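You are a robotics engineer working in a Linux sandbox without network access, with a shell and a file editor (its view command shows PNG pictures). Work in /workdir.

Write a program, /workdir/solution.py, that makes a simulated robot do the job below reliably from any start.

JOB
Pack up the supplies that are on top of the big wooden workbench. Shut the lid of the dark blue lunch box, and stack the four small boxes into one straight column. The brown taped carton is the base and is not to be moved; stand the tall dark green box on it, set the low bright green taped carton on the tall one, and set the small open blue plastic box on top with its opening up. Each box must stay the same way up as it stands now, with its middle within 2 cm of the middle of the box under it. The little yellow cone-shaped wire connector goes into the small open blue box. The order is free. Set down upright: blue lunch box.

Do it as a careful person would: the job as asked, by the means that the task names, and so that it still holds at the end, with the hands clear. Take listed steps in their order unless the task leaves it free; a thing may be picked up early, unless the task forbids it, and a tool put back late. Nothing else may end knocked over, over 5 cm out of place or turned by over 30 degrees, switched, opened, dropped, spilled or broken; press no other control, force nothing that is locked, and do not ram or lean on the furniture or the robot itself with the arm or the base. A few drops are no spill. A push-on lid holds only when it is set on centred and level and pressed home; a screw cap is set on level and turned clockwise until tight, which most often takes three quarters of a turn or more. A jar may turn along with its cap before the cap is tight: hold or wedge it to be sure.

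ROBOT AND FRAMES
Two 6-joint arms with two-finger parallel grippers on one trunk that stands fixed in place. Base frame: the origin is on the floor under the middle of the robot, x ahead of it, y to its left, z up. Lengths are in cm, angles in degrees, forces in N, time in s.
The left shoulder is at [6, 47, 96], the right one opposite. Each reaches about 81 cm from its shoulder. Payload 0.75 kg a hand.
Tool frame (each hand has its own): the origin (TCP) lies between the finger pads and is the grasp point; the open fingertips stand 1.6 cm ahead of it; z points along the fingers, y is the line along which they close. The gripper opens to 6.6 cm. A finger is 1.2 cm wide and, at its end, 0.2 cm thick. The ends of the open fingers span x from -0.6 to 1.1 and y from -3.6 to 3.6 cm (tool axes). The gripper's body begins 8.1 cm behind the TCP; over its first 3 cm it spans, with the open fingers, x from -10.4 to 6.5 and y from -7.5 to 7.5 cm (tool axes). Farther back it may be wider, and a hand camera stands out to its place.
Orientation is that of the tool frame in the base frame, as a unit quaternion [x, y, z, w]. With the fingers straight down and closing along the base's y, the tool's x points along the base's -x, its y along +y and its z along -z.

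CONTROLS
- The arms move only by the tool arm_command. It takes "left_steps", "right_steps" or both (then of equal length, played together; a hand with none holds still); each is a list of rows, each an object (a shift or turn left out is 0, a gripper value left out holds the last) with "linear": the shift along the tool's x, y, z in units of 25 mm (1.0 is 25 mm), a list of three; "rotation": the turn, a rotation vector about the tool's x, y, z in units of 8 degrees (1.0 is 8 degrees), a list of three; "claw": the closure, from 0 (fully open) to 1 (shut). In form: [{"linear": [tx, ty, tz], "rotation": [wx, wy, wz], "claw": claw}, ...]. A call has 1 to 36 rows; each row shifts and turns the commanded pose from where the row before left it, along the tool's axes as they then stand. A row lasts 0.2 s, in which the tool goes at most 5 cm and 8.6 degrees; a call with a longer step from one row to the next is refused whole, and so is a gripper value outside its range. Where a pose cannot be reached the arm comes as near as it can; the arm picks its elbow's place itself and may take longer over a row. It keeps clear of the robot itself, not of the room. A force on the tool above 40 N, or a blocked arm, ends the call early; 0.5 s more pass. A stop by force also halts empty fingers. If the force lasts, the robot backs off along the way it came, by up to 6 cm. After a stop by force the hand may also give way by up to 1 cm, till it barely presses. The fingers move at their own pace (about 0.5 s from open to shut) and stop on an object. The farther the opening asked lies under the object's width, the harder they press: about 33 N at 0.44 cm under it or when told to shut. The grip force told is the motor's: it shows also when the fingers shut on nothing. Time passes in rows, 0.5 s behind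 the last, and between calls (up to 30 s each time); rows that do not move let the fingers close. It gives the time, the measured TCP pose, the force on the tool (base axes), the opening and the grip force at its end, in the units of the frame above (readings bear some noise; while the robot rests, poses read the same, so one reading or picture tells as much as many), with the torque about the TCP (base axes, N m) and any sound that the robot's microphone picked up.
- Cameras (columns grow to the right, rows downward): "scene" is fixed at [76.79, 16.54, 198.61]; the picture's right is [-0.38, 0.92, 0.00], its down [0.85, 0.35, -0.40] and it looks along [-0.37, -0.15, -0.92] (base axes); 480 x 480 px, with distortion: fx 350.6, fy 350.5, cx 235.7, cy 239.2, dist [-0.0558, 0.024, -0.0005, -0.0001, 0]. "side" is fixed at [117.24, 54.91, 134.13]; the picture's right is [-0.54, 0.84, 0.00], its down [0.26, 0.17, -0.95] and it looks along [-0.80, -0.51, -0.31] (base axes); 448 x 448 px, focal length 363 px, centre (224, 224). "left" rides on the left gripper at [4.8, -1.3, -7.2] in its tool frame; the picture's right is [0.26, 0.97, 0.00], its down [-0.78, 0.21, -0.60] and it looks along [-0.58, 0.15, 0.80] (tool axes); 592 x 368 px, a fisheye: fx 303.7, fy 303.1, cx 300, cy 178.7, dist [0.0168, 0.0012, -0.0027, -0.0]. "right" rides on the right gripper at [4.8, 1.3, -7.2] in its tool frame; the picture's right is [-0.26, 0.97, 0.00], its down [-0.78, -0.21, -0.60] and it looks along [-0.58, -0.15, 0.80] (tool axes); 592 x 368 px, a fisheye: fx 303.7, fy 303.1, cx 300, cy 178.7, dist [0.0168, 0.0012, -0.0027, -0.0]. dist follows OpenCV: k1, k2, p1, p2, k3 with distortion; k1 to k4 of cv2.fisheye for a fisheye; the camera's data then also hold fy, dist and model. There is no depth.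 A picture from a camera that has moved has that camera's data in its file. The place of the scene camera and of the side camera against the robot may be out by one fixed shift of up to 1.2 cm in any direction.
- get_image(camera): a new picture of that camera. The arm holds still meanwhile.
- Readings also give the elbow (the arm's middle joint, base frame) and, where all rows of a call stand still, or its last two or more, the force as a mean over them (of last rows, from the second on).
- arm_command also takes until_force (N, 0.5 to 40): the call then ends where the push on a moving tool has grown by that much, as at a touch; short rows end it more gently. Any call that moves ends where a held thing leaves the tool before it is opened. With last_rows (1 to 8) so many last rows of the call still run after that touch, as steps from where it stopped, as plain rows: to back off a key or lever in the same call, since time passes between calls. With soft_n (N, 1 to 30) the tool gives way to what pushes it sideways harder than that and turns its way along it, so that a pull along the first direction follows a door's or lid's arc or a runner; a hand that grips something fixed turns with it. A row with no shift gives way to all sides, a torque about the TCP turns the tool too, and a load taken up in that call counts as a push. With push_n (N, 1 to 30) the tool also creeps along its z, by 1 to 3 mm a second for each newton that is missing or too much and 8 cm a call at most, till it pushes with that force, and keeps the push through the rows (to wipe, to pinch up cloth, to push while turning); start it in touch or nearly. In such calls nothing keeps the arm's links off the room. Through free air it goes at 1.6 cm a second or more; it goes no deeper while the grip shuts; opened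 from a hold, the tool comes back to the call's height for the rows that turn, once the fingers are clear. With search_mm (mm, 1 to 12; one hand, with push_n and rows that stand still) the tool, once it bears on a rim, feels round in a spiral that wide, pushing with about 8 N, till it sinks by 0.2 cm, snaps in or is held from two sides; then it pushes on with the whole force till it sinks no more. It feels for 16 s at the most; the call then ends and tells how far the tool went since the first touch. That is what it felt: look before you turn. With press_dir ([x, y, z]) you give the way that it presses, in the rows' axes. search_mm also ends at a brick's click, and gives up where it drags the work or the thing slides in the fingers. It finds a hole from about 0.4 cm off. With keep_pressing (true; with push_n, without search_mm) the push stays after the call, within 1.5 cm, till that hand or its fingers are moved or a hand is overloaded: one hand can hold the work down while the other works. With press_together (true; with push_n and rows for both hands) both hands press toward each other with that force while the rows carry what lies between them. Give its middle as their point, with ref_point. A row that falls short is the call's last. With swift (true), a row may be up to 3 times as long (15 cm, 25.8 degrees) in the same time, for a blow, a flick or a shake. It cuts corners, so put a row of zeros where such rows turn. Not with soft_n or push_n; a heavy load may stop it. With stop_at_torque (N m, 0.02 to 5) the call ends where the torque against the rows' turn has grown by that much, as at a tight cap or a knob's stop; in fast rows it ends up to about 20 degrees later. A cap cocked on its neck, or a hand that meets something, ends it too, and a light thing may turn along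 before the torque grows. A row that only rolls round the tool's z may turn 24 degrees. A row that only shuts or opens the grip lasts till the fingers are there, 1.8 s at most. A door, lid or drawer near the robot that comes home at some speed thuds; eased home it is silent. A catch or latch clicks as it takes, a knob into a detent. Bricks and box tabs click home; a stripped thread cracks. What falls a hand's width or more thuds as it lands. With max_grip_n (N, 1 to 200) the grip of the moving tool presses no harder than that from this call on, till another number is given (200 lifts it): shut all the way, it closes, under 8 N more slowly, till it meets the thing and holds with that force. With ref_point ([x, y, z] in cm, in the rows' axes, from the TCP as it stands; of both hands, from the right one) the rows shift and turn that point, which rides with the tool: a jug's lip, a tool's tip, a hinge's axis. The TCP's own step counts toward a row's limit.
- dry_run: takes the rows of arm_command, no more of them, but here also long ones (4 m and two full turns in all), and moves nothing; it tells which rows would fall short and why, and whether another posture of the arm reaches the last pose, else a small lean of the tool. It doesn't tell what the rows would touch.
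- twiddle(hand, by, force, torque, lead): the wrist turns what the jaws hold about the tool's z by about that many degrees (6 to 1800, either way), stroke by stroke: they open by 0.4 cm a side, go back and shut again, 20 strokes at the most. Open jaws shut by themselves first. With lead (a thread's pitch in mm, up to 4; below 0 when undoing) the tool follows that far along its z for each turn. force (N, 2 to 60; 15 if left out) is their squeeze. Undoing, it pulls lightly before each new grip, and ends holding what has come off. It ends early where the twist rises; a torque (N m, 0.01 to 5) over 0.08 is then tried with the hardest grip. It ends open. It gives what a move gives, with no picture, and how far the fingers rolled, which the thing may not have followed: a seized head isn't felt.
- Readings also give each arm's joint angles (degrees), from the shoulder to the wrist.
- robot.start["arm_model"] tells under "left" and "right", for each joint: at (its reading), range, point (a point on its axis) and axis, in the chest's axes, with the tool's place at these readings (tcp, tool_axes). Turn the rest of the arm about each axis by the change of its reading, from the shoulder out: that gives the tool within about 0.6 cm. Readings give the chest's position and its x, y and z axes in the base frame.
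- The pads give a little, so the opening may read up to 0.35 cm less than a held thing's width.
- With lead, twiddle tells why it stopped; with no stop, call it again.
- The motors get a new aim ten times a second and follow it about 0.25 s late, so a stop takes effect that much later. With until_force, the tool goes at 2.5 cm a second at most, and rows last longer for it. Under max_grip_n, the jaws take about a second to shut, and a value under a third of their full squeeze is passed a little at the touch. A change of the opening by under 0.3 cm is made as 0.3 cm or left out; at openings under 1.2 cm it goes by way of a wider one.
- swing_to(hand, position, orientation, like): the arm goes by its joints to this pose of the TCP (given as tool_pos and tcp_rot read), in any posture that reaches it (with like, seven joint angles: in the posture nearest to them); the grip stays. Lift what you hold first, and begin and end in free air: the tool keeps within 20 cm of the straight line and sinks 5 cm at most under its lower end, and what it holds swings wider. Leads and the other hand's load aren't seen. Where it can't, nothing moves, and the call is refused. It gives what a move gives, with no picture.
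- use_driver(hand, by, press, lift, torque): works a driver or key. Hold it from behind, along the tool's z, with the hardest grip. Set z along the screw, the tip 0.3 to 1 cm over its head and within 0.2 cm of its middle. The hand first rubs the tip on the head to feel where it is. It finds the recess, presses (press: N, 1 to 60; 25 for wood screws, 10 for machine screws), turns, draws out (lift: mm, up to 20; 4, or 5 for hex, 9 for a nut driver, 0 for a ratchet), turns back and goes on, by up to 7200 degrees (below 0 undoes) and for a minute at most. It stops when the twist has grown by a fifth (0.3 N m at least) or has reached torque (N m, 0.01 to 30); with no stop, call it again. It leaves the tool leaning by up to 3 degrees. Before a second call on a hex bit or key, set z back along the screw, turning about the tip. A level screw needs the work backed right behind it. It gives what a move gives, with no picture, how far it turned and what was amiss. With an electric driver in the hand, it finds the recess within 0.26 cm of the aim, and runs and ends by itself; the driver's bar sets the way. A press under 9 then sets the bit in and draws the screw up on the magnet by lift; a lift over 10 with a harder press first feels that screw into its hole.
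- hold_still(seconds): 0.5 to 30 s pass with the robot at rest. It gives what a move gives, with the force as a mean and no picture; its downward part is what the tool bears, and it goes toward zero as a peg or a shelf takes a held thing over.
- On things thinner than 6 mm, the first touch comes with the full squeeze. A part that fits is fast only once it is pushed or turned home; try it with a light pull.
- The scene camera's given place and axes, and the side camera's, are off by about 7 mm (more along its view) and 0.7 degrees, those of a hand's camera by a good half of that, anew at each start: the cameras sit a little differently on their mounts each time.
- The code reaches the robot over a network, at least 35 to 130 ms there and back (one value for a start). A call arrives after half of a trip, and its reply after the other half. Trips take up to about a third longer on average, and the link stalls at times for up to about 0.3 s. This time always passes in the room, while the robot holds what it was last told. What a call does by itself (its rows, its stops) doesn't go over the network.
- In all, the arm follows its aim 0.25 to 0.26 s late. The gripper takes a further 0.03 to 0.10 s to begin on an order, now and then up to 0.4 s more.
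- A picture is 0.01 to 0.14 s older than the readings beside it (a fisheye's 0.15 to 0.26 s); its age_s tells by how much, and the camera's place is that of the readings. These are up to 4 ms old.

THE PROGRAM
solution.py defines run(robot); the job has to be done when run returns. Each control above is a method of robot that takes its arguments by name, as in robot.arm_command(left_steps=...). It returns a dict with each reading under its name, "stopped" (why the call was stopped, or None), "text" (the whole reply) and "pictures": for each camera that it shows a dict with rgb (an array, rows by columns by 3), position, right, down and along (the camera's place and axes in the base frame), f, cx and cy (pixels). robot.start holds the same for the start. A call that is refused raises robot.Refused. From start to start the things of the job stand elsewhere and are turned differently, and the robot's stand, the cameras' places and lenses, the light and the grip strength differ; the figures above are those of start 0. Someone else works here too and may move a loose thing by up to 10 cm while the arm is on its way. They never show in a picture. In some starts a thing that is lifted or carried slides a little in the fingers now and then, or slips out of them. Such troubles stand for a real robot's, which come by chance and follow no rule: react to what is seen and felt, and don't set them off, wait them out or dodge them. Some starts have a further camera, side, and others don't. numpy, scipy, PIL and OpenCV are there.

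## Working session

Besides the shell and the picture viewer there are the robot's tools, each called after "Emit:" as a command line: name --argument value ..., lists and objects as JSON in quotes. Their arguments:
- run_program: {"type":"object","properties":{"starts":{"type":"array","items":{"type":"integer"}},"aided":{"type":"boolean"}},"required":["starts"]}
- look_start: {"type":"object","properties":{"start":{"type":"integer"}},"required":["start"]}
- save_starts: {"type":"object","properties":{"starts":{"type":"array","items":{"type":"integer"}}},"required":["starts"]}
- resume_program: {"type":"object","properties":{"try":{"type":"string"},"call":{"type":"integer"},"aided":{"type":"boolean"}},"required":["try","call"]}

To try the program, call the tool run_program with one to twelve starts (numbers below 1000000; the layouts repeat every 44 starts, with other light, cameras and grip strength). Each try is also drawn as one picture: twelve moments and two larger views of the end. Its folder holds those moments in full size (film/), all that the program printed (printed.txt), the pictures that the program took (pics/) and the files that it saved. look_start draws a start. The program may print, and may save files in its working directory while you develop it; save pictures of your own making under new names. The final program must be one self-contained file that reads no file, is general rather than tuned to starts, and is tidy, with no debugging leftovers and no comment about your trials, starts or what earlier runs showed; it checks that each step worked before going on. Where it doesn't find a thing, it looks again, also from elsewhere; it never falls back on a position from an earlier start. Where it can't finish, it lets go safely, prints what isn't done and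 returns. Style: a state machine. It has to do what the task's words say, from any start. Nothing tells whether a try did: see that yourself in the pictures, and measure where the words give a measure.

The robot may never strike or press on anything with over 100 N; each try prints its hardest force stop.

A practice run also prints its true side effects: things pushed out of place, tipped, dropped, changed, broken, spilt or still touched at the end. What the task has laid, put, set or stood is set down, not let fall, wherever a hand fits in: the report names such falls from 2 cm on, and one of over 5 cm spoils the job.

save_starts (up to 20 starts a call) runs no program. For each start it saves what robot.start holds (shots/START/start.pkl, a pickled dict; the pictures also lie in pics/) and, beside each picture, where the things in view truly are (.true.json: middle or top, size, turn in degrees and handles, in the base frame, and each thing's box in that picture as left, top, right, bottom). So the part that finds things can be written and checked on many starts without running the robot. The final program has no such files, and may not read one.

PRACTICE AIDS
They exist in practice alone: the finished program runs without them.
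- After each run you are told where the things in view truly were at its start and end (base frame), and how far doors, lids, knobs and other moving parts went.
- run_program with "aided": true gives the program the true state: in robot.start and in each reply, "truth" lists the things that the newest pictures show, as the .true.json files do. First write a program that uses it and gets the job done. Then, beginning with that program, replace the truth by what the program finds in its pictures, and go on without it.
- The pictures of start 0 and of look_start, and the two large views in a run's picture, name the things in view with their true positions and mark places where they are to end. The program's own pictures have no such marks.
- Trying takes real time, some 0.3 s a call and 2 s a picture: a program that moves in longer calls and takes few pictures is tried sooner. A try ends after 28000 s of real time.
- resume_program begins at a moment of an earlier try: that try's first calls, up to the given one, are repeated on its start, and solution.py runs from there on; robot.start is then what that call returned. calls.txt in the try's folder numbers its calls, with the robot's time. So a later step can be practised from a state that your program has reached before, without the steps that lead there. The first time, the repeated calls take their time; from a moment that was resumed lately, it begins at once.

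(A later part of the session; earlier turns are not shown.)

```bash
cd /workdir/dev; cat parts/30_view.py
```

```text
# ------------------------------------------------------------------------------------ seeing

WOOD_TINT = np.array([0.12, -0.25])


def camera_pose(picture):
    axes = Rotation.from_matrix(np.transpose([picture[key] for key in ("right", "down", "along")]))
    return pose_of(picture["position"], axes.as_matrix())


class View:
    """One picture, with its camera and how well each pixel matches each paint."""

    def __init__(self, picture, camera=None):
        self.camera, self.pose = camera, camera_pose(picture)
        self.focal = np.array([picture["f"], picture.get("fy", picture["f"])])
        self.centre = np.array([picture["cx"], picture["cy"]])
        self.fisheye = picture.get("model") == "fisheye"
        self.distortion = np.array(picture.get("dist", np.zeros(5)), float)
        self.rgb = np.asarray(picture["rgb"], np.float32)
        self.opponent = cv2.GaussianBlur(self.rgb, (0, 0), 0.6) @ np.float32(
            [[0.33, 2.0, 0.0], [0.34, -2.0, 1.3], [0.33, 0.0, -1.3]])
        self.matches = self.match_paints()
        self.open = np.ones(self.rgb.shape[:2], np.float32)

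    def match_paints(self):
        """Colours are taken as log ratios, with the bare wood in the picture as the reference."""
        logs = np.log(cv2.GaussianBlur(self.rgb, (0, 0), 1.0 if self.fisheye else 0.6) + 4)
        red, blue, light = logs[..., 0] - logs[..., 1], logs[..., 2] - logs[..., 1], logs[..., 1]
        tint, level = WOOD_TINT, 5.0
        for reach in (0.09, 0.05, 0.04):
            wood = (np.abs(red - tint[0]) < reach) & (np.abs(blue - tint[1]) < reach + 0.02)
            wood &= light > 4.6
            if wood.mean() > 0.03:
                tint, level = np.median([red[wood], blue[wood]], axis=1), np.median(light[wood])
        red, blue, light = red + WOOD_TINT[0] - tint[0], blue + WOOD_TINT[1] - tint[1], light - level
        grey = ramp(np.hypot(red - 0.03, blue + 0.04), 0.15, 0.09)
        match = np.zeros((len(Paint),) + red.shape, np.float32)
        match[Paint.BLUE] = (ramp(red, -0.08, -0.2) * ramp(blue, -0.02, 0.1)
                             * ramp(red + 0.8 * blue, 0.04, -0.04))
        match[Paint.NAVY] = (ramp(blue, 0.08, 0.2) * ramp(red, 0.0, -0.05)
                             * ramp(red + 0.8 * blue, -0.04, 0.04))
        match[Paint.GREEN] = ramp(red, 0.0, -0.14) * ramp(blue, -0.1, -0.18)
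        match[Paint.DARK] = (ramp(light, -0.15, -0.45) * ramp(red, 0.03, -0.06) * ramp(red, -0.3, -0.2)
                             * ramp(blue, 0.12, 0.04) * ramp(blue, -0.26, -0.18))
        match[Paint.YELLOW] = ramp(blue, -0.48, -0.62) * ramp(red, 0.32, 0.24) * ramp(red, -0.05, 0.03)
        match[Paint.BROWN] = (ramp(red, 0.12, 0.18) * ramp(red, 0.36, 0.3)
                              * ramp(blue, -0.2, -0.28) * ramp(blue, -0.56, -0.46))
        match[Paint.TAPE] = np.maximum(
            ramp(blue - red * 0.5, -0.42, -0.52) * ramp(red, 0.02, 0.1) * ramp(red, 0.32, 0.26),
            0.5 * ramp(light, 0.15, 0.3))
        match[Paint.GREEN_SIDE] = np.maximum(match[Paint.GREEN], 0.7 * grey)
        match[Paint.BROWN_SIDE] = np.maximum(match[Paint.BROWN], 0.7 * grey)
        match[Paint.DARK_SIDE] = np.maximum(
            match[Paint.DARK], 0.55 * ramp(light, -0.3, -0.55) * ramp(blue, 0.12, 0.04))
        match[Paint.FINGER] = ramp(self.opponent[..., 0], 95, 70)
        return match

    def pixels(self, points):
        """Where points given in the camera's frame show."""
        k = self.distortion
        if self.fisheye:
            radius = norm(points[..., :2])[..., None] + 1e-9
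            angle = np.arctan2(radius, points[..., 2:])
            square = angle * angle
            bent = angle * (1 + square * (k[0] + square * (k[1] + square * (k[2] + square * k[3]))))
            flat = points[..., :2] * np.where(angle < 1.6, bent, angle) / radius
        else:
            flat = points[..., :2] / np.maximum(points[..., 2:], 1e-3)
            square = (flat * flat).sum(-1, keepdims=True)
            skew = k[[3, 2]] * square + 2 * flat * (flat @ k[[3, 2]])[..., None]
            flat = flat * (1 + square * (k[0] + square * (k[1] + square * k[4]))) + skew
        return flat * self.focal + self.centre

    @staticmethod
    def sample(image, pixels):
        """The image's values at rows of pixels; zero outside it."""
        pixels = np.clip(pixels, -9, 9999).astype(np.float32)
        return cv2.remap(image, pixels[..., 0], pixels[..., 1], cv2.INTER_LINEAR)

    def cover(self, shape, relative, chosen):
        """Per pose of the shape in the camera's frame: the area of its patches that matches
        their paint, and the area of them that shows at all (both in pixels)."""
        points = carry(relative, shape.points[chosen])
        normals = shape.normals[chosen] @ np.swapaxes(relative[..., :3, :3], -1, -2)
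        facing = np.maximum(-(normals * points).sum(-1), 0) / norm(points) ** 3
        pixels = self.pixels(points)
        areas = facing * shape.areas[chosen] * self.focal.prod() * self.sample(self.open, pixels)
        matching = np.zeros(len(relative))
        for paint in np.unique(shape.paints[chosen]):
            mine = shape.paints[chosen] == paint
            matching += (self.sample(self.matches[paint], pixels[:, mine]) * areas[:, mine]).sum(-1)
        return matching, areas.sum(-1)


def hidden_behind(eye, points, blocks, balls):
    """Which points are hidden from the eye by blocks (pose, size) or balls (x, y, z, radius)."""
    hidden = np.zeros(len(points), bool)
    for pose, size in blocks:
        origin = carry(inverse(pose), eye[None])
        rays = carry(inverse(pose), points) - origin + 1e-9
        ends = (np.multiply.outer([-0.5, 0.5], size)[:, None] - origin) / rays
        enter, leave = ends.min(0).max(-1), ends.max(0).min(-1)
        hidden |= (enter < leave) & (leave > 0) & (enter < 0.995)
    if len(balls):
        rays, middles = points - eye, balls[:, :3] - eye
        nearest = np.clip(rays @ middles.T / norm(rays)[:, None] ** 2, 0, 1)
        hidden |= (norm(nearest[..., None] * rays[:, None] - middles) < balls[:, 3]).any(-1)
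    return hidden


class Fit:
    """The pose of a shape that best explains a view.

    Both the shape and the camera may be off from where they are thought to be. `doubt` holds the
    standard deviations of the shape's shift and turn; `camera_doubt` is the square root of the
    covariance of the camera's shift and turn about `pivot`.
    """

    def __init__(self, view, shape, guess, doubt, camera_doubt=np.zeros((6, 0)), pivot=np.zeros(3),
                 blocks=(), balls=()):
        self.view, self.shape, self.guess, self.pivot = view, shape, guess, pivot
        self.camera_guess, self.blocks, self.balls = view.pose, blocks, balls
        self.doubt = block_diag(np.diag(doubt)[:, np.array(doubt) > 0], camera_doubt)
        self.state = np.zeros(self.doubt.shape[1])
        self.covariance = np.eye(len(self.state))
        self.area = self.fill = self.shown = self.outline = 0.0

    def poses(self, states):
        """The shape's and the camera's poses for states counted in standard deviations."""
        values = states @ self.doubt.T
        return (twist(values[..., :6], self.guess[:3, 3]) @ self.guess,
                twist(values[..., 6:], self.pivot) @ self.camera_guess)

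    def relative(self, states):
        pose, camera = self.poses(states)
        return inverse(camera) @ pose

    @property
    def pose(self):
        return self.poses(self.state)[0]

    @property
    def camera(self):
        return self.poses(self.state)[1]

    def unhidden(self, points):
        pose, camera = self.poses(self.state)
        return ~hidden_behind(camera[:3, 3], carry(pose, points), self.blocks, self.balls)

    def patches_in_sight(self, most):
        eye = inverse(self.relative(self.state))[:3, 3]
        rays = eye - self.shape.points
        facing = (rays * self.shape.normals).sum(-1) > -0.15 * norm(rays)
        chosen = np.flatnonzero(facing & self.unhidden(self.shape.points))
        return np.sort(RANDOM.permutation(chosen)[:most])

    def search(self, rounds=12, tries=300):
        """Random search for the pose whose patches cover the most matching colour."""
        spread = np.eye(len(self.state)) * 1.3
        for step in range(rounds):
            chosen = self.patches_in_sight(400 if step < rounds - 3 else 1000)
            if len(chosen) < 10:
                break
            states = self.state + RANDOM.normal(size=(tries * (1 if step else 4), len(spread))) @ spread
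            matching, area = self.view.cover(self.shape, self.relative(states), chosen)
            score = (2 * matching - area) / (area.max() + 1) - 0.002 * (states ** 2).sum(-1)
            best = states[np.argsort(score)[-tries // 10:]]
            offsets = best - self.state
            spread = np.linalg.cholesky(0.7 * offsets.T @ offsets / len(best) * (0.6 if step else 0.4)
                                        + 0.35 * spread.T @ spread).T
            self.state = best[-tries // 20:].mean(0)
        return self.judge()

    def judge(self):
        """fill: how much of what shows has the right colour; shown: how much of the shape shows."""
        relative = self.relative(self.state)
        points = carry(relative, self.shape.points)
        facing = np.maximum(-(self.shape.normals @ relative[:3, :3].T * points).sum(-1), 0)
        whole = (facing / norm(points) ** 3 * self.shape.areas).sum() * self.view.focal.prod()
        chosen = self.patches_in_sight(None)
        self.area = self.fill = self.shown = 0.0
        if len(chosen):
            matching, area = self.view.cover(self.shape, relative[None], chosen)
            self.area, self.fill, self.shown = area[0], matching[0] / (area[0] + 1), area[0] / (whole + 1)
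        return self

    def edge_samples(self):
        """Points on the edges in sight, their directions, a point on the painted side of each,
        the paint, and whether it is a crease between two faces in sight."""
        eye = inverse(self.relative(self.state))[:3, 3]
        rows = []
        for index, edge in enumerate(self.shape.edges):
            middle, along = edge.middle, edge.half / norm(edge.half)
            ray = (eye - middle) / norm(eye - middle)
            seen = [ray @ face for face in edge.faces]
            crease = len(seen) == 2 and min(seen) > 0.04
            if max(seen) < 0.04 or (crease and edge.radius):
                continue
            if crease:
                middle = middle + edge.crease_shift
            elif edge.radius:
                aside = np.cross(along, ray) / norm(np.cross(along, ray))
                middle = middle + edge.radius * (edge.inward - aside * np.sign(aside @ edge.inward))
            count = int(np.clip(norm(edge.half) * self.view.focal[0] / norm(eye - middle) / 1.5, 3, 30))
            for point in middle + np.outer(cells(1.85, 1.85 / count), edge.half):
                rows.append((point, along, edge.inward, edge.paint, crease, index))
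        if not rows:
            return None
        columns = [np.array(column) for column in zip(*rows)]
        pixels = self.view.pixels(carry(self.relative(self.state), columns[0]))
        keep = self.unhidden(columns[0]) & (self.view.sample(self.view.open, pixels[None])[0] > 0.99)
        return [column[keep] for column in columns] if keep.sum() > 8 else None

    def find_edges(self, samples, reach):
        """Across each sample: the outward normal, where the picture's edge lies, and its weight."""
        points, along, inside, paints, creases = samples[:5]
        view, relative = self.view, self.relative(self.state)
        here, ahead, within = (view.pixels(carry(relative, points + step * 0.05))
                               for step in (0, along, inside))
        tangent = (ahead - here) / (norm(ahead - here)[:, None] + 1e-9)
        normal = tangent[:, ::-1] * [1, -1]
        normal *= np.where(((within - here) * normal).sum(-1) > 0, -1, 1)[:, None]
        offsets = np.arange(-reach, reach + 0.1, 0.5)
        line = here[:, None] + offsets[:, None] * normal[:, None]
        normals, tangents = normal[:, None], tangent[:, None]
        step = sum(view.sample(view.opponent, line + normals + side * tangents)
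                   - view.sample(view.opponent, line - normals + side * tangents)
                   for side in (-1.5, 0, 1.5)) / 3
        strength = norm(step)
        painted = np.zeros_like(strength)
        for paint in np.unique(paints):
            mine = paints == paint
            inner, outer = (view.sample(view.matches[paint], (line + side * normals)[mine])
                            for side in (-2, 2.5))
            painted[mine] = np.where(creases[mine, None], (inner + outer) / 3, inner * (1 - 0.6 * outer))
        clear = np.minimum(*(view.sample(view.open, line + side * normals) for side in (-2, 2))) > 0.99
        peak = (strength >= np.roll(strength, 1, 1)) & (strength >= np.roll(strength, -1, 1))
        worth = strength / (strength + 12) * ramp(strength, 3, 7) * (0.1 + painted) * peak * clear
        worth[:, [0, -1]] = 0
        best = np.clip((worth * np.exp(-(offsets / reach) ** 2)).argmax(1), 1, len(offsets) - 2)
        before, top, after = (strength[np.arange(len(best)), best + i] for i in (-1, 0, 1))
        fine = np.clip(0.25 * (after - before) / (2 * top - before - after + 1e-6), -0.5, 0.5)
        found = here + (offsets[best] + fine)[:, None] * normal
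        return normal, found, worth[np.arange(len(best)), best]

    def polish(self, reaches=(8, 6, 4, 3, 2, 2)):
        """Gauss-Newton steps that lay the shape's edges on the picture's."""
        size = len(self.state)
        for reach in reaches:
            samples = self.edge_samples()
            if samples is None:
                self.outline = 0.0
                break
            normal, found, worth = self.find_edges(samples, reach)
            for _ in range(3):
                states = self.state + np.r_[np.zeros((1, size)), 0.01 * np.eye(size)]
                misses = ((self.view.pixels(carry(self.relative(states), samples[0])) - found)
                          * normal).sum(-1)
                slopes, miss = (misses[1:] - misses[0]) / 0.01, misses[0]
                weights = worth / (1 + (miss / (0.3 * reach)) ** 2) ** 2
                self.covariance = np.linalg.inv((slopes * weights) @ slopes.T + np.eye(size))
                self.state = self.state - self.covariance @ (slopes @ (weights * miss) + self.state)
            outer = ~samples[4]
            self.outline = ((np.abs(miss) < 1.2) & (worth > 0.12))[outer].sum() / max(outer.sum(), 1)
            self.marks = found, worth, miss, samples
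        return self.judge()

    def solve(self):
        """The best of a few searches and of the guess itself."""
        fits = [copy.copy(self).polish((10, 10, 8, 6, 4, 3, 2, 2))]
        for reach in (8, 14, 11, 18):
            fits.append(copy.copy(self).search().polish((reach, reach, 8, 6, 4, 3, 2, 2)))
            if fits[-1].outline > 0.85 and fits[-1].fill > 0.6:
                break
        return max(fits, key=Fit.merit)

    def merit(self):
        return self.outline * (1 + self.fill) - 0.005 * self.state @ self.state
```

```bash
cd /workdir/dev; cat parts/40_arm.py parts/50_world.py
```

```text
# -------------------------------------------------------------------------------------- arms

UPPER_ARM, FOREARM, HAND, ELBOW_BEND = 30.594, 30.0, 20.0, 11.31
JOINT_LIMITS = np.array([[-130, -90, 26, -168, -100, -168], [130, 66, 166, 168, 122, 168]])
COMPLIANCE = np.array([0.19, 0.19, 0.15, 0.35, 0.35, 0.35])  # degrees per N m
DEAD_ZONE = 10.0  # of the wrist's bend, where its two rolling joints line up
WIDE_OPEN, RELEASE_OPENING = 6.6, 2.6
FINGERTIP = np.array([0.3, 0, 1.6])
REST = {"linear": [0, 0, 0]}


def links(joints):
    """The elbow, the wrist and the tool's pose, counted from the shoulder."""
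    q = np.moveaxis(joints, -1, 0)
    swing = turn(2, q[0])
    elbow = (swing @ turn(1, q[1] + ELBOW_BEND))[..., 2] * UPPER_ARM
    forearm = swing @ turn(1, q[1] + q[2])
    wrist = elbow + forearm[..., 2] * FOREARM
    axes = forearm @ turn(2, q[3]) @ turn(1, q[4]) @ turn(2, q[5])
    return elbow, wrist, pose_of(wrist + axes[..., 2] * HAND, axes)


def joints_for(tool):
    """The inverse of links, with the forearm rolled by under 90 degrees; NaN out of reach."""
    wrist = tool[..., :3, 3] - tool[..., :3, 2] * HAND
    span = np.where(norm(wrist) < UPPER_ARM + FOREARM, np.maximum(norm(wrist), 1), np.nan)
    slope = np.degrees(np.arctan2(norm(wrist[..., :2]), wrist[..., 2]))
    upper, lower = (np.degrees(np.arccos(np.clip((a * a + span * span - b * b) / (2 * a * span), -1, 1)))
                    for a, b in ((UPPER_ARM, FOREARM), (FOREARM, UPPER_ARM)))
    rest = np.swapaxes(turn(2, heading(wrist)) @ turn(1, slope + lower), -1, -2) @ tool[..., :3, :3]
    way = np.where(rest[..., 0, 2] < 0, -1, 1)[..., None]
    return np.stack([heading(wrist), slope - upper - ELBOW_BEND, upper + lower + ELBOW_BEND,
                     heading(way * rest[..., :, 2]), way[..., 0] * lean(rest),
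                     heading(way * rest[..., 2, :] * [-1, 1, 1])], -1)


def flipped(joints):
    """The other posture of the wrist for the same pose."""
    return wrap(joints * [1, 1, 1, 1, -1, 1] + [0, 0, 0, 180, 0, 180])


def allowed(joints):
    return ((joints > JOINT_LIMITS[0]) & (joints < JOINT_LIMITS[1])).all(-1)


def jacobian(joints):
    """The tool's shift and turn for a degree of each joint."""
    tools = links(joints + np.r_[np.zeros((1, 6)), 0.01 * np.eye(6)])[2]
    return np.transpose([between(tools[0], tool) for tool in tools[1:]]) / 0.01


def joints_near(joints, tool, stiffness):
    """Joints near the given ones that put the TCP at the tool's place, turned nearly like it."""
    weights = np.array([30, 30, 30, 1, 1, 1])
    moved = joints.copy()
    for _ in range(3):
        slopes = np.r_[jacobian(moved) * weights[:, None], stiffness * np.eye(6)]
        misses = np.r_[between(links(moved)[2], tool) * weights, stiffness * (joints - moved)]
        moved = moved + np.clip(np.linalg.lstsq(slopes, misses, rcond=None)[0], -10, 10)
    return moved


def hand_balls(opening):
    """The hand's outline in the tool frame, as balls (x, y, z, radius); the fingers come first."""
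    fingers = [(0.3 - 0.07 * min(depth, 3) + across * (0.5 + 0.29 * depth),
                side * (opening / 2 + 0.16 + 0.41 * depth), 1.6 - depth, 0)
               for depth in (0, 1.5, 3, 4.5, 6, 7.5) for across in (-1, 1) for side in (-1, 1)]
    rail = [(0, y, -10, 2.6) for y in np.linspace(-5.5, 5.5, 5)]
    cameras = [(4.7, y, -8.2, 1.8) for y in (-1.5, 1.5)] + [(-9, 0, -12, 3.5)]
    return np.array(fingers + rail + cameras + [(4, 0, -11, 2.6), (-1, 0, -14, 3.5), (0, 0, -19, 4.5)])


def carry_balls(pose, balls):
    middles = carry(pose, balls[:, :3])
    return np.concatenate([middles, np.broadcast_to(balls[:, 3:], middles.shape[:-1] + (1,))], -1)


class Arm:
    """One arm: where its hand truly is, and how to make its soft joints go where they should.

    The true pose is that of the joints as read plus `error` (six joint offsets and a shift),
    which is learnt from the hand's camera.
    """

    ERROR_AT_START = np.diag([0.6, 0.6, 0.8, 2.5, 2.0, 2.5, 2.0, 2.0, 0.7]) ** 2
    ERROR_PER_MOVE = np.diag([0.2, 0.2, 0.3, 0.8, 0.8, 0.8, 0.3, 0.3, 0.3]) ** 2

    def __init__(self, robot, side):
        self.robot, self.side = robot, side
        self.outward = 1 if side == "left" else -1
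        self.shoulder = np.array([6.0, 47.0 * self.outward, 96.0])
        self.signs = np.where([1, 0, 0, 1, 0, 1], -self.outward, 1)
        self.home = np.array([10.0 * self.outward, -25, 85, 0, 100, 0])
        self.error, self.error_doubt = np.zeros(9), self.ERROR_AT_START
        self.extra_lag, self.stretched = np.zeros((2, 6)), 62.0
        self.load = self.grip = None
        self.clicks = 0
        self.read(robot.start)
        self.aim = self.joints_at_look = self.joints
        self.aim_known = False
        self.mount = inverse(self.pose) @ camera_pose(robot.start["pictures"][side])

    def read(self, reply):
        axes = Rotation.from_quat(reply[f"{self.side}_tcp_rot"]).as_matrix()
        self.joints = np.delete(reply[f"{self.side}_joint angles"], 2) * self.signs
        self.joints = joints_near(self.joints, pose_of(reply[f"{self.side}_tool_pos"] - self.shoulder, axes), 0.5)
        self.opening = reply[f"{self.side}_gripper_width"]

    @property
    def origin(self):
        return self.shoulder + self.error[6:]

    @property
    def pose(self):
        return self.pose_at(self.joints)

    def pose_at(self, joints):
        return shifted(links(joints + self.error[:6])[2], self.origin)

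    def joints_at(self, poses):
        return joints_for(shifted(poses, -self.origin)) - self.error[:6]

    def balls_at(self, joints, opening=None):
        """The hand and the forearm in the base frame."""
        elbow, wrist, tool = links(joints + self.error[:6])
        hand = carry_balls(tool, hand_balls(self.opening if opening is None else opening))
        forearm = elbow[..., None, :] + np.linspace(0, 0.85, 6)[:, None] * (wrist - elbow)[..., None, :]
        forearm = np.concatenate([forearm, np.full(forearm.shape[:-1] + (1,), 4.0)], -1)
        return np.concatenate([hand, forearm], -2) + np.r_[self.origin, 0]

    def blocks(self):
        """Blocks around the whole arm, for the other one to keep clear of."""
        elbow, wrist, _ = links(self.joints)
        q = self.joints
        return [(pose_of(self.origin + elbow / 2, turn(2, q[0]) @ turn(1, q[1])), np.array([16, 9, 38])),
                (pose_of(self.origin + (elbow + wrist) / 2, turn(2, q[0]) @ turn(1, q[1] + q[2])),
                 np.array([9, 9, 38])),
                (self.pose @ pose_of((-2.5, 0, -15.5)), np.array([20, 16, 16])),
                (self.pose @ pose_of((0, 0, -3)), np.array([6, self.opening + 6, 9]))]

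    def camera_doubt(self):
        """How far off the hand's pose may be (see Fit), after the way gone since the last look."""
        travel = np.abs(self.joints - self.joints_at_look).max()
        self.error_doubt = self.error_doubt + self.ERROR_PER_MOVE * np.clip(travel / 30, 0.2, 1.5)
        self.joints_at_look = self.joints
        return np.linalg.cholesky(self.error_slopes() @ self.error_doubt @ self.error_slopes().T)

    def error_slopes(self):
        return np.c_[jacobian(self.joints + self.error[:6]), np.eye(6, 3)]

    def correct(self, pose, covariance):
        """Take in a better estimate of the hand's pose."""
        slopes = self.error_slopes()
        before = slopes @ self.error_doubt @ slopes.T
        gain = self.error_doubt @ slopes.T @ np.linalg.inv(before)
        for _ in range(3):
            self.error = self.error + gain @ between(self.pose, pose)
        self.error_doubt = self.error_doubt - 0.9 * gain @ (before - covariance) @ gain.T

    def forget_error(self):
        self.error, self.error_doubt = np.zeros(9), self.ERROR_AT_START

    def lag(self, joints, ways):
        """How far weight and friction keep each joint from its aim after a move that way."""
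        weight = self.load.weight if self.load else 0
        lever = np.sin(np.radians([joints[1] + ELBOW_BEND, joints[1] + joints[2]])) @ [1, 0.6]
        lever += weight * norm(links(joints)[2][:2, 3]) / 30
        sag = np.array([-0.05, 0.35 + 1.05 * lever, 0.33 + 0.4 * weight, 0, 0, 0])
        friction = np.array([0.24, 0.66 + 0.35 * abs(lever), 0.53, 0.35, 0.35, 0.3])
        rising, falling = self.extra_lag
        return sag + (rising + falling) / 2 + ways * ((rising - falling) / 2 - friction)

    def aims_along(self, path):
        """What to command so that the joints follow a path, and the way each one goes last."""
        lag, ways = np.where([0, 1, 1, 0, 0, 0], self.lag(path[0], 0), path[0] - self.aim), np.zeros(6)
        aims = [self.aim]
        for before, after in zip(path[:-1], path[1:]):
            moving = np.abs(after - before) > 0.02
            ways = np.where(moving, np.sign(after - before), ways)
            lag = np.where(moving, self.lag(after, ways), lag)
            aims += [before - lag, after - lag] if len(aims) == 1 else [after - lag]
        return np.array(aims), ways

    def awkward(self, path):
        """Which steps of a path are better made by the joints than by rows.

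        Rows fall short at the wrist's dead point. Where the arm is stretched and the shoulder and
        the elbow turn against each other, their friction reads as a great force and stops them.
        """
        moves, middles = np.diff(path, axis=0), (path[:-1] + path[1:]) / 2
        opposed = (moves[:, 1] * moves[:, 2] < 0) & (middles[:, 2] < self.stretched)
        return opposed | (np.abs(middles[:, 4]) < DEAD_ZONE)

    @staticmethod
    def rows_along(aims, pace):
        """Rows of at most `pace` cm each that start and end gently."""
        tools = links(aims)[2]
        steps = np.max([norm(np.diff(tools[:, :3, 3], axis=0)) / pace,
                        norm(np.diff(aims, axis=0)) / min(1.5 * pace + 1, 5.5),
                        np.abs(np.diff(aims[:, 1:], axis=0).sum(-1)) / 6], axis=0)
        done = np.r_[0, np.cumsum(steps + 1e-6)]
        count = int(np.ceil(done[-1])) + 2
        speeds = np.minimum(1, 0.45 * np.minimum(np.arange(count, 0, -1), np.arange(count) + 1))
        marks = np.r_[0, np.cumsum(speeds)] * done[-1] / speeds.sum()
        tools = links(resampled(aims, done, marks))[2]
        moves = [between(np.eye(4), move) for move in inverse(tools[:-1]) @ tools[1:]]
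        return [{"linear": (move[:3] / 2.5).tolist(), "rotation": (move[3:] / 8).tolist()}
                for move in moves]

    def heed(self, reply):
        """Take in the reply to a move, and raise what went wrong in it."""
        self.read(reply)
        self.clicks += "click" in reply["text"]
        stopped = reply["stopped"] or "out of reach" in reply["text"] and "short of its aim"
        if stopped:
            self.aim, self.aim_known = self.joints, False
        if self.load and not self.load.fills(self.opening):
            lost, self.load = self.load, None
            lost.pose = lost.stood_under(self.pose @ self.grip)
            raise Trouble(f"the {lost.name} slipped out of the fingers")
        if stopped:
            raise Stopped(f"the {self.side} arm stopped: {stopped}")

    def send(self, rows, **options):
        for first in range(0, len(rows), 36):
            self.heed(self.robot.arm_command(**{f"{self.side}_steps": rows[first:first + 36]}, **options))

    def glide(self, aims, pace):
        self.aim = aims[-1]
        self.send(self.rows_along(aims, pace) + [REST] * 2)

    def swing(self, aim):
        """Go by the joints, which also settles where the command stands; whether it was done."""
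        tool = shifted(links(aim)[2], self.shoulder)
        try:
            reply = self.robot.swing_to(
                hand=self.side, position=tool[:3, 3].tolist(),
                orientation=Rotation.from_matrix(tool[:3, :3]).as_quat().tolist(),
                like=np.insert(aim * self.signs, 2, 0).tolist())
        except self.robot.Refused:
            return False
        self.aim, self.aim_known = aim, True
        self.heed(reply)
        return True

    def follow(self, path, pace, touching=False):
        """Go along a path of joints, and learn from where they come to rest."""
        if not self.aim_known:
            self.swing(self.joints - self.lag(self.joints, 0))
        aims, ways = self.aims_along(path)
        awkward = self.awkward(np.r_[path[:1], path])
        awkward[0] = awkward[1]
        cuts = np.r_[0, np.flatnonzero(np.diff(awkward)) + 1, len(awkward)]
        for first, last in zip(cuts[:-1], cuts[1:]):
            if not awkward[first]:
                self.glide(aims[first:last + 1], pace)
                continue
            for index in [*range(first + 1, last, max(int(pace), 1)), last]:
                if not self.swing(aims[index]):
                    self.glide(np.array([self.aim, aims[index]]), pace)
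        if awkward[-1]:
            self.send([REST] * 2)
        if not touching:
            miss = (self.joints - path[-1]) * np.where([0, 0, 0, 1, 0, 1], not awkward[-1], 1)
            self.extra_lag += 0.6 * np.clip(miss, -0.8, 0.8) * [ways > 0, ways < 0]
            self.aim_known &= np.abs(miss).max() < 2

    def persist(self, path_from_here, pace, touching=False):
        """Follow a path; after a stop, go on from there with more of the way made by the joints."""
        for tries_left in (2, 1, 0):
            try:
                return self.follow(path_from_here(), pace, touching)
            except Stopped:
                self.stretched = min(max(self.stretched, self.joints[2] + 6), 80)
                if not tries_left:
                    raise

    def line(self, goals):
        """The joints along the straight ways from pose to pose."""
        path = [self.joints]
        for goal in np.reshape(goals, (-1, 4, 4)):
            begin = self.pose_at(path[-1])
            move = between(begin, goal)
            count = int(max(norm(move[:3]), norm(move[3:]) / 3)) + 1
            for share in np.arange(1, count + 1) / count:
                pose = shifted(twist(move * share, begin[:3, 3]) @ begin, -self.origin)
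                path.append(joints_near(path[-1] + self.error[:6], pose, 0.15) - self.error[:6])
        if not allowed(path[-1]):
            raise Trouble(f"the {self.side} arm cannot reach that far")

    def slide(self, goal, pace=1.0, within=0.3):
        """Go straight to a pose, and make up for what the joints fall short of it."""
        for _ in range(3):
            self.persist(lambda: self.line(goal), pace)
            if norm(between(self.pose, goal)[:3]) < within:
                return
        if norm(between(self.pose, goal)[:3]) > within + 0.7:
            raise Trouble(f"something holds up the {self.side} arm")

    def touch_down(self, goal, farthest=2.0, step=0.4):
        """Sink to a pose and on below it, until something holds the hand up by more than a step."""
        for depth in np.arange(step, farthest + step, step):
            self.persist(lambda: self.line(shifted(goal, -depth * Z)), 0.6, touching=True)
            if self.pose[2, 3] > goal[2, 3] - depth + step + 0.05:
                return
        raise Trouble(f"the {self.side} hand meets nothing under it")

    def press(self, force):
        """Bear down with about this force, by aiming the soft joints beyond where they are."""
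        give = COMPLIANCE * np.degrees(-force / 100) * jacobian(self.joints)[2]
        aim = self.joints + give - self.lag(self.joints, np.clip(4 * give, -1, 1))
        self.glide(np.array([self.aim, aim]), 0.5)

    def set_opening(self, opening, **options):
        self.send([{"claw": float(np.clip(1 - opening / WIDE_OPEN, 0, 1))}, REST], **options)


# ------------------------------------------------------------------------------------ things

@dataclass(eq=False)
class Thing:
    name: str
    shape: Shape
    paints: list
    squeeze: float = 0.0
    weight: float = 0.0
    pose: np.ndarray = None

    @property
    def size(self):
        return self.shape.size

    @property
    def middle(self):
        return self.pose[:3, 3]

    def fills(self, opening):
        """Whether fingers that stop at this opening have the thing between them."""
        return self.size[1] - 0.9 < opening < max(self.size[1] + 0.45, 2.6)

    def stood_under(self, pose, level=BENCH):
        """Its pose when it stands upright on a level under this pose."""
        return pose_of(np.r_[pose[:2, 3], level + self.size[2] / 2], turn(2, heading(pose[:3, 0])))

    def corners(self, pose=None):
        return carry(self.pose if pose is None else pose, grid(*np.outer(self.size, [-0.5, 0.5])))

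    def balls(self):
        """Points all over its surface, in its own frame."""
        points = grid(*[np.linspace(-length, length, int(length / 2.4) + 2) / 2 for length in self.size])
        points = points[(np.abs(points) > self.size / 2 - 0.01).any(-1)]
        return np.c_[points, np.zeros(len(points))]


class World:
    """The arms, and the things of the job where they are believed to be."""

    def __init__(self, robot):
        self.arms = [Arm(robot, side) for side in ("left", "right")]
        self.base = Thing("brown carton", taped_carton((11, 7, 6), Paint.BROWN, Paint.BROWN_SIDE, 2.42, 2.75),
                          [Paint.BROWN, Paint.TAPE])
        self.tall_box = Thing("tall dark green box", plain_box((8.5, 6, 15), Paint.DARK, Paint.DARK_SIDE, 0.2),
                              [Paint.DARK], 25, 0.35)
        self.low_box = Thing("bright green carton",
                             taped_carton((9, 5, 4), Paint.GREEN, Paint.GREEN_SIDE, 2.45, 1.83), [Paint.GREEN], 20, 0.15)
        self.open_box = Thing("open blue box", plain_box((9.5, 5.7, 7), Paint.BLUE, Paint.BLUE, 0.25, 0.27),
                              [Paint.BLUE], 15, 0.05)
        self.connector = Thing("wire connector", winged_cone(), [Paint.YELLOW], 10)
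        self.lunch_box = Thing("lunch box", lunch_box(105), [Paint.NAVY])
        self.boxes = [self.base, self.tall_box, self.low_box, self.open_box]
        self.front = np.inf
        self.lid_angle = 105
        self.latched = self.stowed = False
        self.whim = 0.0  # random cost that makes a choice come out differently after it has failed

    def other(self, arm):
        return self.arms[arm is self.arms[0]]

    def under(self, box):
        return self.boxes[self.boxes.index(box) - 1]

    def offset(self, box):
        """How far a box is from where it belongs on the one under it."""
        support = self.under(box)
        return box.middle - support.middle - Z * (support.size[2] + box.size[2]) / 2

    @property
    def pile(self):
        """The base and the boxes that are somewhere above it."""
        return [self.base] + [box for box in self.boxes[1:] if box in self.placed()
                              and box.middle[2] > BENCH + box.size[2] / 2 + 2]

    @property
    def column(self):
        """The boxes that stand well on one another, from the base up."""
        def stands_well(box):
            return box in self.pile and self.base.pose is not None and norm(self.offset(box)) < 1.4

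        return [self.base, *itertools.takewhile(stands_well, self.boxes[1:])]

    def set_lid(self, angle):
        self.lid_angle, self.lunch_box.shape = angle, lunch_box(angle)

    def standing(self):
        """The things that are neither in a hand nor put away."""
        things = [self.lunch_box] + self.boxes + [self.connector] * (not self.stowed)
        return [thing for thing in things if all(arm.load is not thing for arm in self.arms)]

    def placed(self):
        return [thing for thing in self.standing() if thing.pose is not None]

    def blocks(self, *without):
        things = [thing for thing in self.placed() if thing not in without]
        blocks = [(thing.pose, thing.size) for thing in things]
        if self.lunch_box in things:
            blocks.append((self.lunch_box.pose @ lid_pose(self.lid_angle) @ pose_of(Z * LID_THICKNESS / 2),
                           np.r_[LUNCH_BOX_SIZE[:2] + [1, 0], LID_THICKNESS]))
        return blocks

    def obstacles(self, *without):
        """The blocks, and one more for whatever lies on the bench behind the things of the job."""
        return self.blocks(*without) + [(pose_of((CLUTTER_X + 20, 0, BENCH)), np.array([40, 200, 14]))]
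```

```bash
cd /workdir/dev; cat parts/55_eyes.py
```

```text
def sound(fit):
    return fit.shown > 0.15 and fit.fill > 0.5 and fit.outline > 0.45 and fit.fill * fit.outline > 0.3


def quality(fit):
    return fit.fill * fit.outline


class Eyes:
    """Takes the pictures and keeps the world in step with them."""

    def __init__(self, robot, world):
        self.robot, self.world = robot, world
        self.calibrated = set()

    def picture(self, camera):
        reply = self.robot.get_image(camera=camera)
        for arm in self.world.arms:
            arm.read(reply)
        return View(reply["pictures"][camera], camera)

    def arms_in(self, view):
        """What the arms hide in a view: their balls, grown to close the gaps between them."""
        arms = [arm for arm in self.world.arms if arm.side != view.camera]
        return np.concatenate([arm.balls_at(arm.joints) for arm in arms]) + [0, 0, 0, 1.0]

    def hand_view(self, arm):
        """A picture by the hand's camera, with the fingers masked."""
        view = self.picture(arm.side)
        if arm not in self.calibrated and arm.load is None:
            self.calibrate(arm, view)
        view.pose = arm.pose @ arm.mount
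        corners = hand_balls(arm.opening)[:24, :3].reshape(6, 2, 2, 3)
        inner = corners * [1, 0, 1] + np.sign(corners) * Y * arm.opening / 2
        pixels = view.pixels(carry(inverse(arm.mount), np.concatenate([corners, inner], 1).reshape(-1, 3)))
        pixels = pixels.reshape(6, 4, 2, 2).astype(np.int32)
        for step, side in itertools.product(range(5), range(2)):
            cv2.fillConvexPoly(view.open, cv2.convexHull(np.vstack(pixels[step:step + 2, :, side])), 0)
        view.open = cv2.erode(view.open, np.ones((11, 11)))
        return view

    def calibrate(self, arm, view):
        """Find how the hand's camera sits on its mount from where it shows the fingertips."""
        view.pose = arm.mount
        for attempt in range(10):
            fit = Fit(view, fingertips(arm.opening), np.eye(4), np.zeros(6),
                      np.diag([0.35, 0.35, 0.35, 0.3, 0.3, 0.3]), arm.mount[:3, 3])
            fit.state = RANDOM.normal(size=6) * min(attempt, 1)
            if fit.polish((14, 10, 6, 4, 3, 3)).outline > 0.9:
                arm.mount = fit.camera
                self.calibrated.add(arm)
                return

    @staticmethod
    def blobs(view, thing, count=3):
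        """The places on the bench where a patch of the thing's colour and size shows best."""
        places = grid(*[np.arange(*ends, 0.5) for ends in WORK_AREA], [BENCH + thing.size[2] * 0.7])
        points = carry(inverse(view.pose), places)
        width = thing.size[:2].mean()
        blur = width * view.focal[0] / np.percentile(norm(points), 25) / 4
        match = view.matches[thing.paints].max(0) * view.open
        peaks = cv2.GaussianBlur(match, (0, 0), blur) - cv2.GaussianBlur(match, (0, 0), 2.5 * blur)
        scores = view.sample(peaks, view.pixels(points).reshape(-1, 4, 2)).ravel()
        while count and scores.max() > 0.08:
            best = places[scores.argmax()]
            yield np.r_[best[:2], BENCH + thing.size[2] / 2]
            scores[norm(places - best) < 0.7 * width + 1] = 0
            count -= 1

    def find(self, view, thing, balls):
        """Search the whole bench for a thing; the fit, or None."""
        spread = 0.12 * thing.size[:2].mean() + 0.2
        for place in self.blobs(view, thing):
            fit = max((Fit(view, thing.shape, pose_of(place, turn(2, yaw)), [spread, spread, 0, 0, 0, 20],
                           blocks=self.world.blocks(thing), balls=balls).search(8, 120).polish((3, 2, 2))
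                       for yaw in (0, 60, -60)), key=quality)
            if sound(fit) and fit.shown > 0.4:
                return fit
        return None

    def locate(self, view, thing, balls, insist):
        """Look for a thing where it is believed to be, then elsewhere; whether it is accounted for.

        A thing whose place is hidden counts as there, unless we insist on seeing it.
        """
        for doubt in () if thing.pose is None else (0.7, 2.0):
            fit = Fit(view, thing.shape, thing.pose, [doubt, doubt, 0, 0, 0, 7 * doubt],
                      blocks=self.world.blocks(thing), balls=balls).judge()
            if fit.shown < 0.5 and not insist:
                return True
            if sound(fit.search(8, 120).polish((3, 2, 2))):
                if doubt * norm(fit.state) > 1.1:
                    thing.pose = fit.pose
                return True
        fit = self.find(view, thing, balls)
        if fit:
            thing.pose = fit.pose
        return fit is not None

    def read_lid(self, view, balls):
        """Tell from the lunch box's outline how far its lid stands open."""
        box, scores = self.world.lunch_box, {}
        for angle in (0, 80, 105):
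            fit = Fit(view, lunch_box(angle), box.pose, [1, 1, 0, 0, 0, 5], blocks=self.world.blocks(box), balls=balls)
            fit.search(8, 120).polish((3, 2, 2))
            scores[angle] = quality(fit) * fit.fill ** 2 * fit.area
        self.world.set_lid(max(scores, key=scores.get))

    def survey(self, view, things, insist=False):
        """Bring the places of these things up to date; those that are missing."""
        world, balls = self.world, self.arms_in(view)
        if world.lunch_box in things and world.lunch_box.pose is not None and not world.latched:
            self.read_lid(view, balls)
        things = sorted(things, key=lambda thing: 0 if thing.pose is None else -thing.middle[2])
        missing = [thing for thing in things
                   if thing not in world.pile[:-1] and not self.locate(view, thing, balls, insist)]
        corners = [thing.corners() for thing in things if thing not in missing]
        world.front = min([world.front] + [points[:, 0].min() - 0.5 for points in corners])
        return missing

    def spilt(self, view):
        """Whether the connector, let go in the open box, shows beside it rather than in it."""
        box, connector = self.world.open_box, self.world.connector
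        mouth = grid(*[cells(length - 1, 0.2) for length in box.size[:2]], [box.size[2] / 2])
        pixels = view.pixels(carry(inverse(view.pose) @ box.pose, mouth))
        red, green, blue = view.sample(view.rgb, pixels[None])[0].T
        if ((blue < 0.85 * green - 2) & (red < 90)).sum() > 3:
            return False
        fit = self.find(view, connector, self.arms_in(view))
        if fit is None or norm(fit.pose[:3, 3] - box.middle) > 20:
            return False
        connector.pose = fit.pose
        return True

    def sight(self, arm, thing):
        """Fit a thing in the hand camera's picture and learn from it where the hand truly is."""
        view, camera_doubt = self.hand_view(arm), arm.camera_doubt()
        blocks = self.world.blocks(thing) + [(hand.pose @ hand.grip, hand.load.size)
                                             for hand in self.world.arms if hand.load]

        def fit_of(shape, turn_doubt=1):
            return Fit(view, shape, thing.pose, [0.1, 0.1, 0, 0, 0, turn_doubt], camera_doubt,
                       arm.pose[:3, 3], blocks, self.arms_in(view)).solve()

        fit = fit_of(thing.shape)
        if thing is self.world.connector and fit.outline < 0.75:
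            lying = {yaw: fit_of(winged_cone(yaw), 15) for yaw in range(0, 360, 45)}
            yaw = max(lying, key=lambda yaw: lying[yaw].merit())
            yaw += heading((inverse(thing.pose) @ lying[yaw].pose)[:3, 0])
            fit = max(fit, fit_of(winged_cone()), fit_of(winged_cone(yaw)), key=Fit.merit)
        if not sound(fit) or norm(fit.state) > 5.5:
            return False
        thing.pose, thing.shape = fit.pose, fit.shape
        arm.correct(fit.camera @ inverse(arm.mount), camera_doubt @ fit.covariance[-6:, -6:] @ camera_doubt.T)
        return True

    def measure(self, view, box, guess, *doubts):
        """A box's pose by a hand's camera whose place is known, trying each doubt; or None."""
        fits = []
        for doubt in doubts:
            fits.append(Fit(view, box.shape, guess, doubt, blocks=self.world.blocks(box),
                            balls=self.arms_in(view)).solve())
            if sound(fits[-1]) and fits[-1].outline > 0.8:
                break
        best = max(fits, key=Fit.merit)
        return best.pose if sound(best) else None

    def gauge(self, arm, box, believed):
        """Where a box is, by one picture of this hand's camera and by what was believed.

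        The picture tells little about distance, so that is mostly kept unless the box has moved.
        """
        view = self.hand_view(arm)
        seen = self.measure(view, box, believed, [0.8, 0.8, 0.8, 3, 3, 3], [1.3, 1.3, 2.2, 12, 12, 12])
        if seen is None:
            raise Trouble(f"the {box.name} does not show where it should be")
        ray = believed[:3, 3] - view.pose[:3, 3]
        along = np.outer(ray, ray) / (ray @ ray)
        miss = between(believed, seen)
        if norm(miss[:3] - along @ miss[:3]) < 1.5 and norm(miss[:3]) < 2.5 and norm(miss[3:]) < 8:
            miss = np.r_[miss[:3] - 0.65 * along @ miss[:3], 0.35 * miss[3:] + 0.65 * along @ miss[3:]]
        return twist(miss, believed[:3, 3]) @ believed
```

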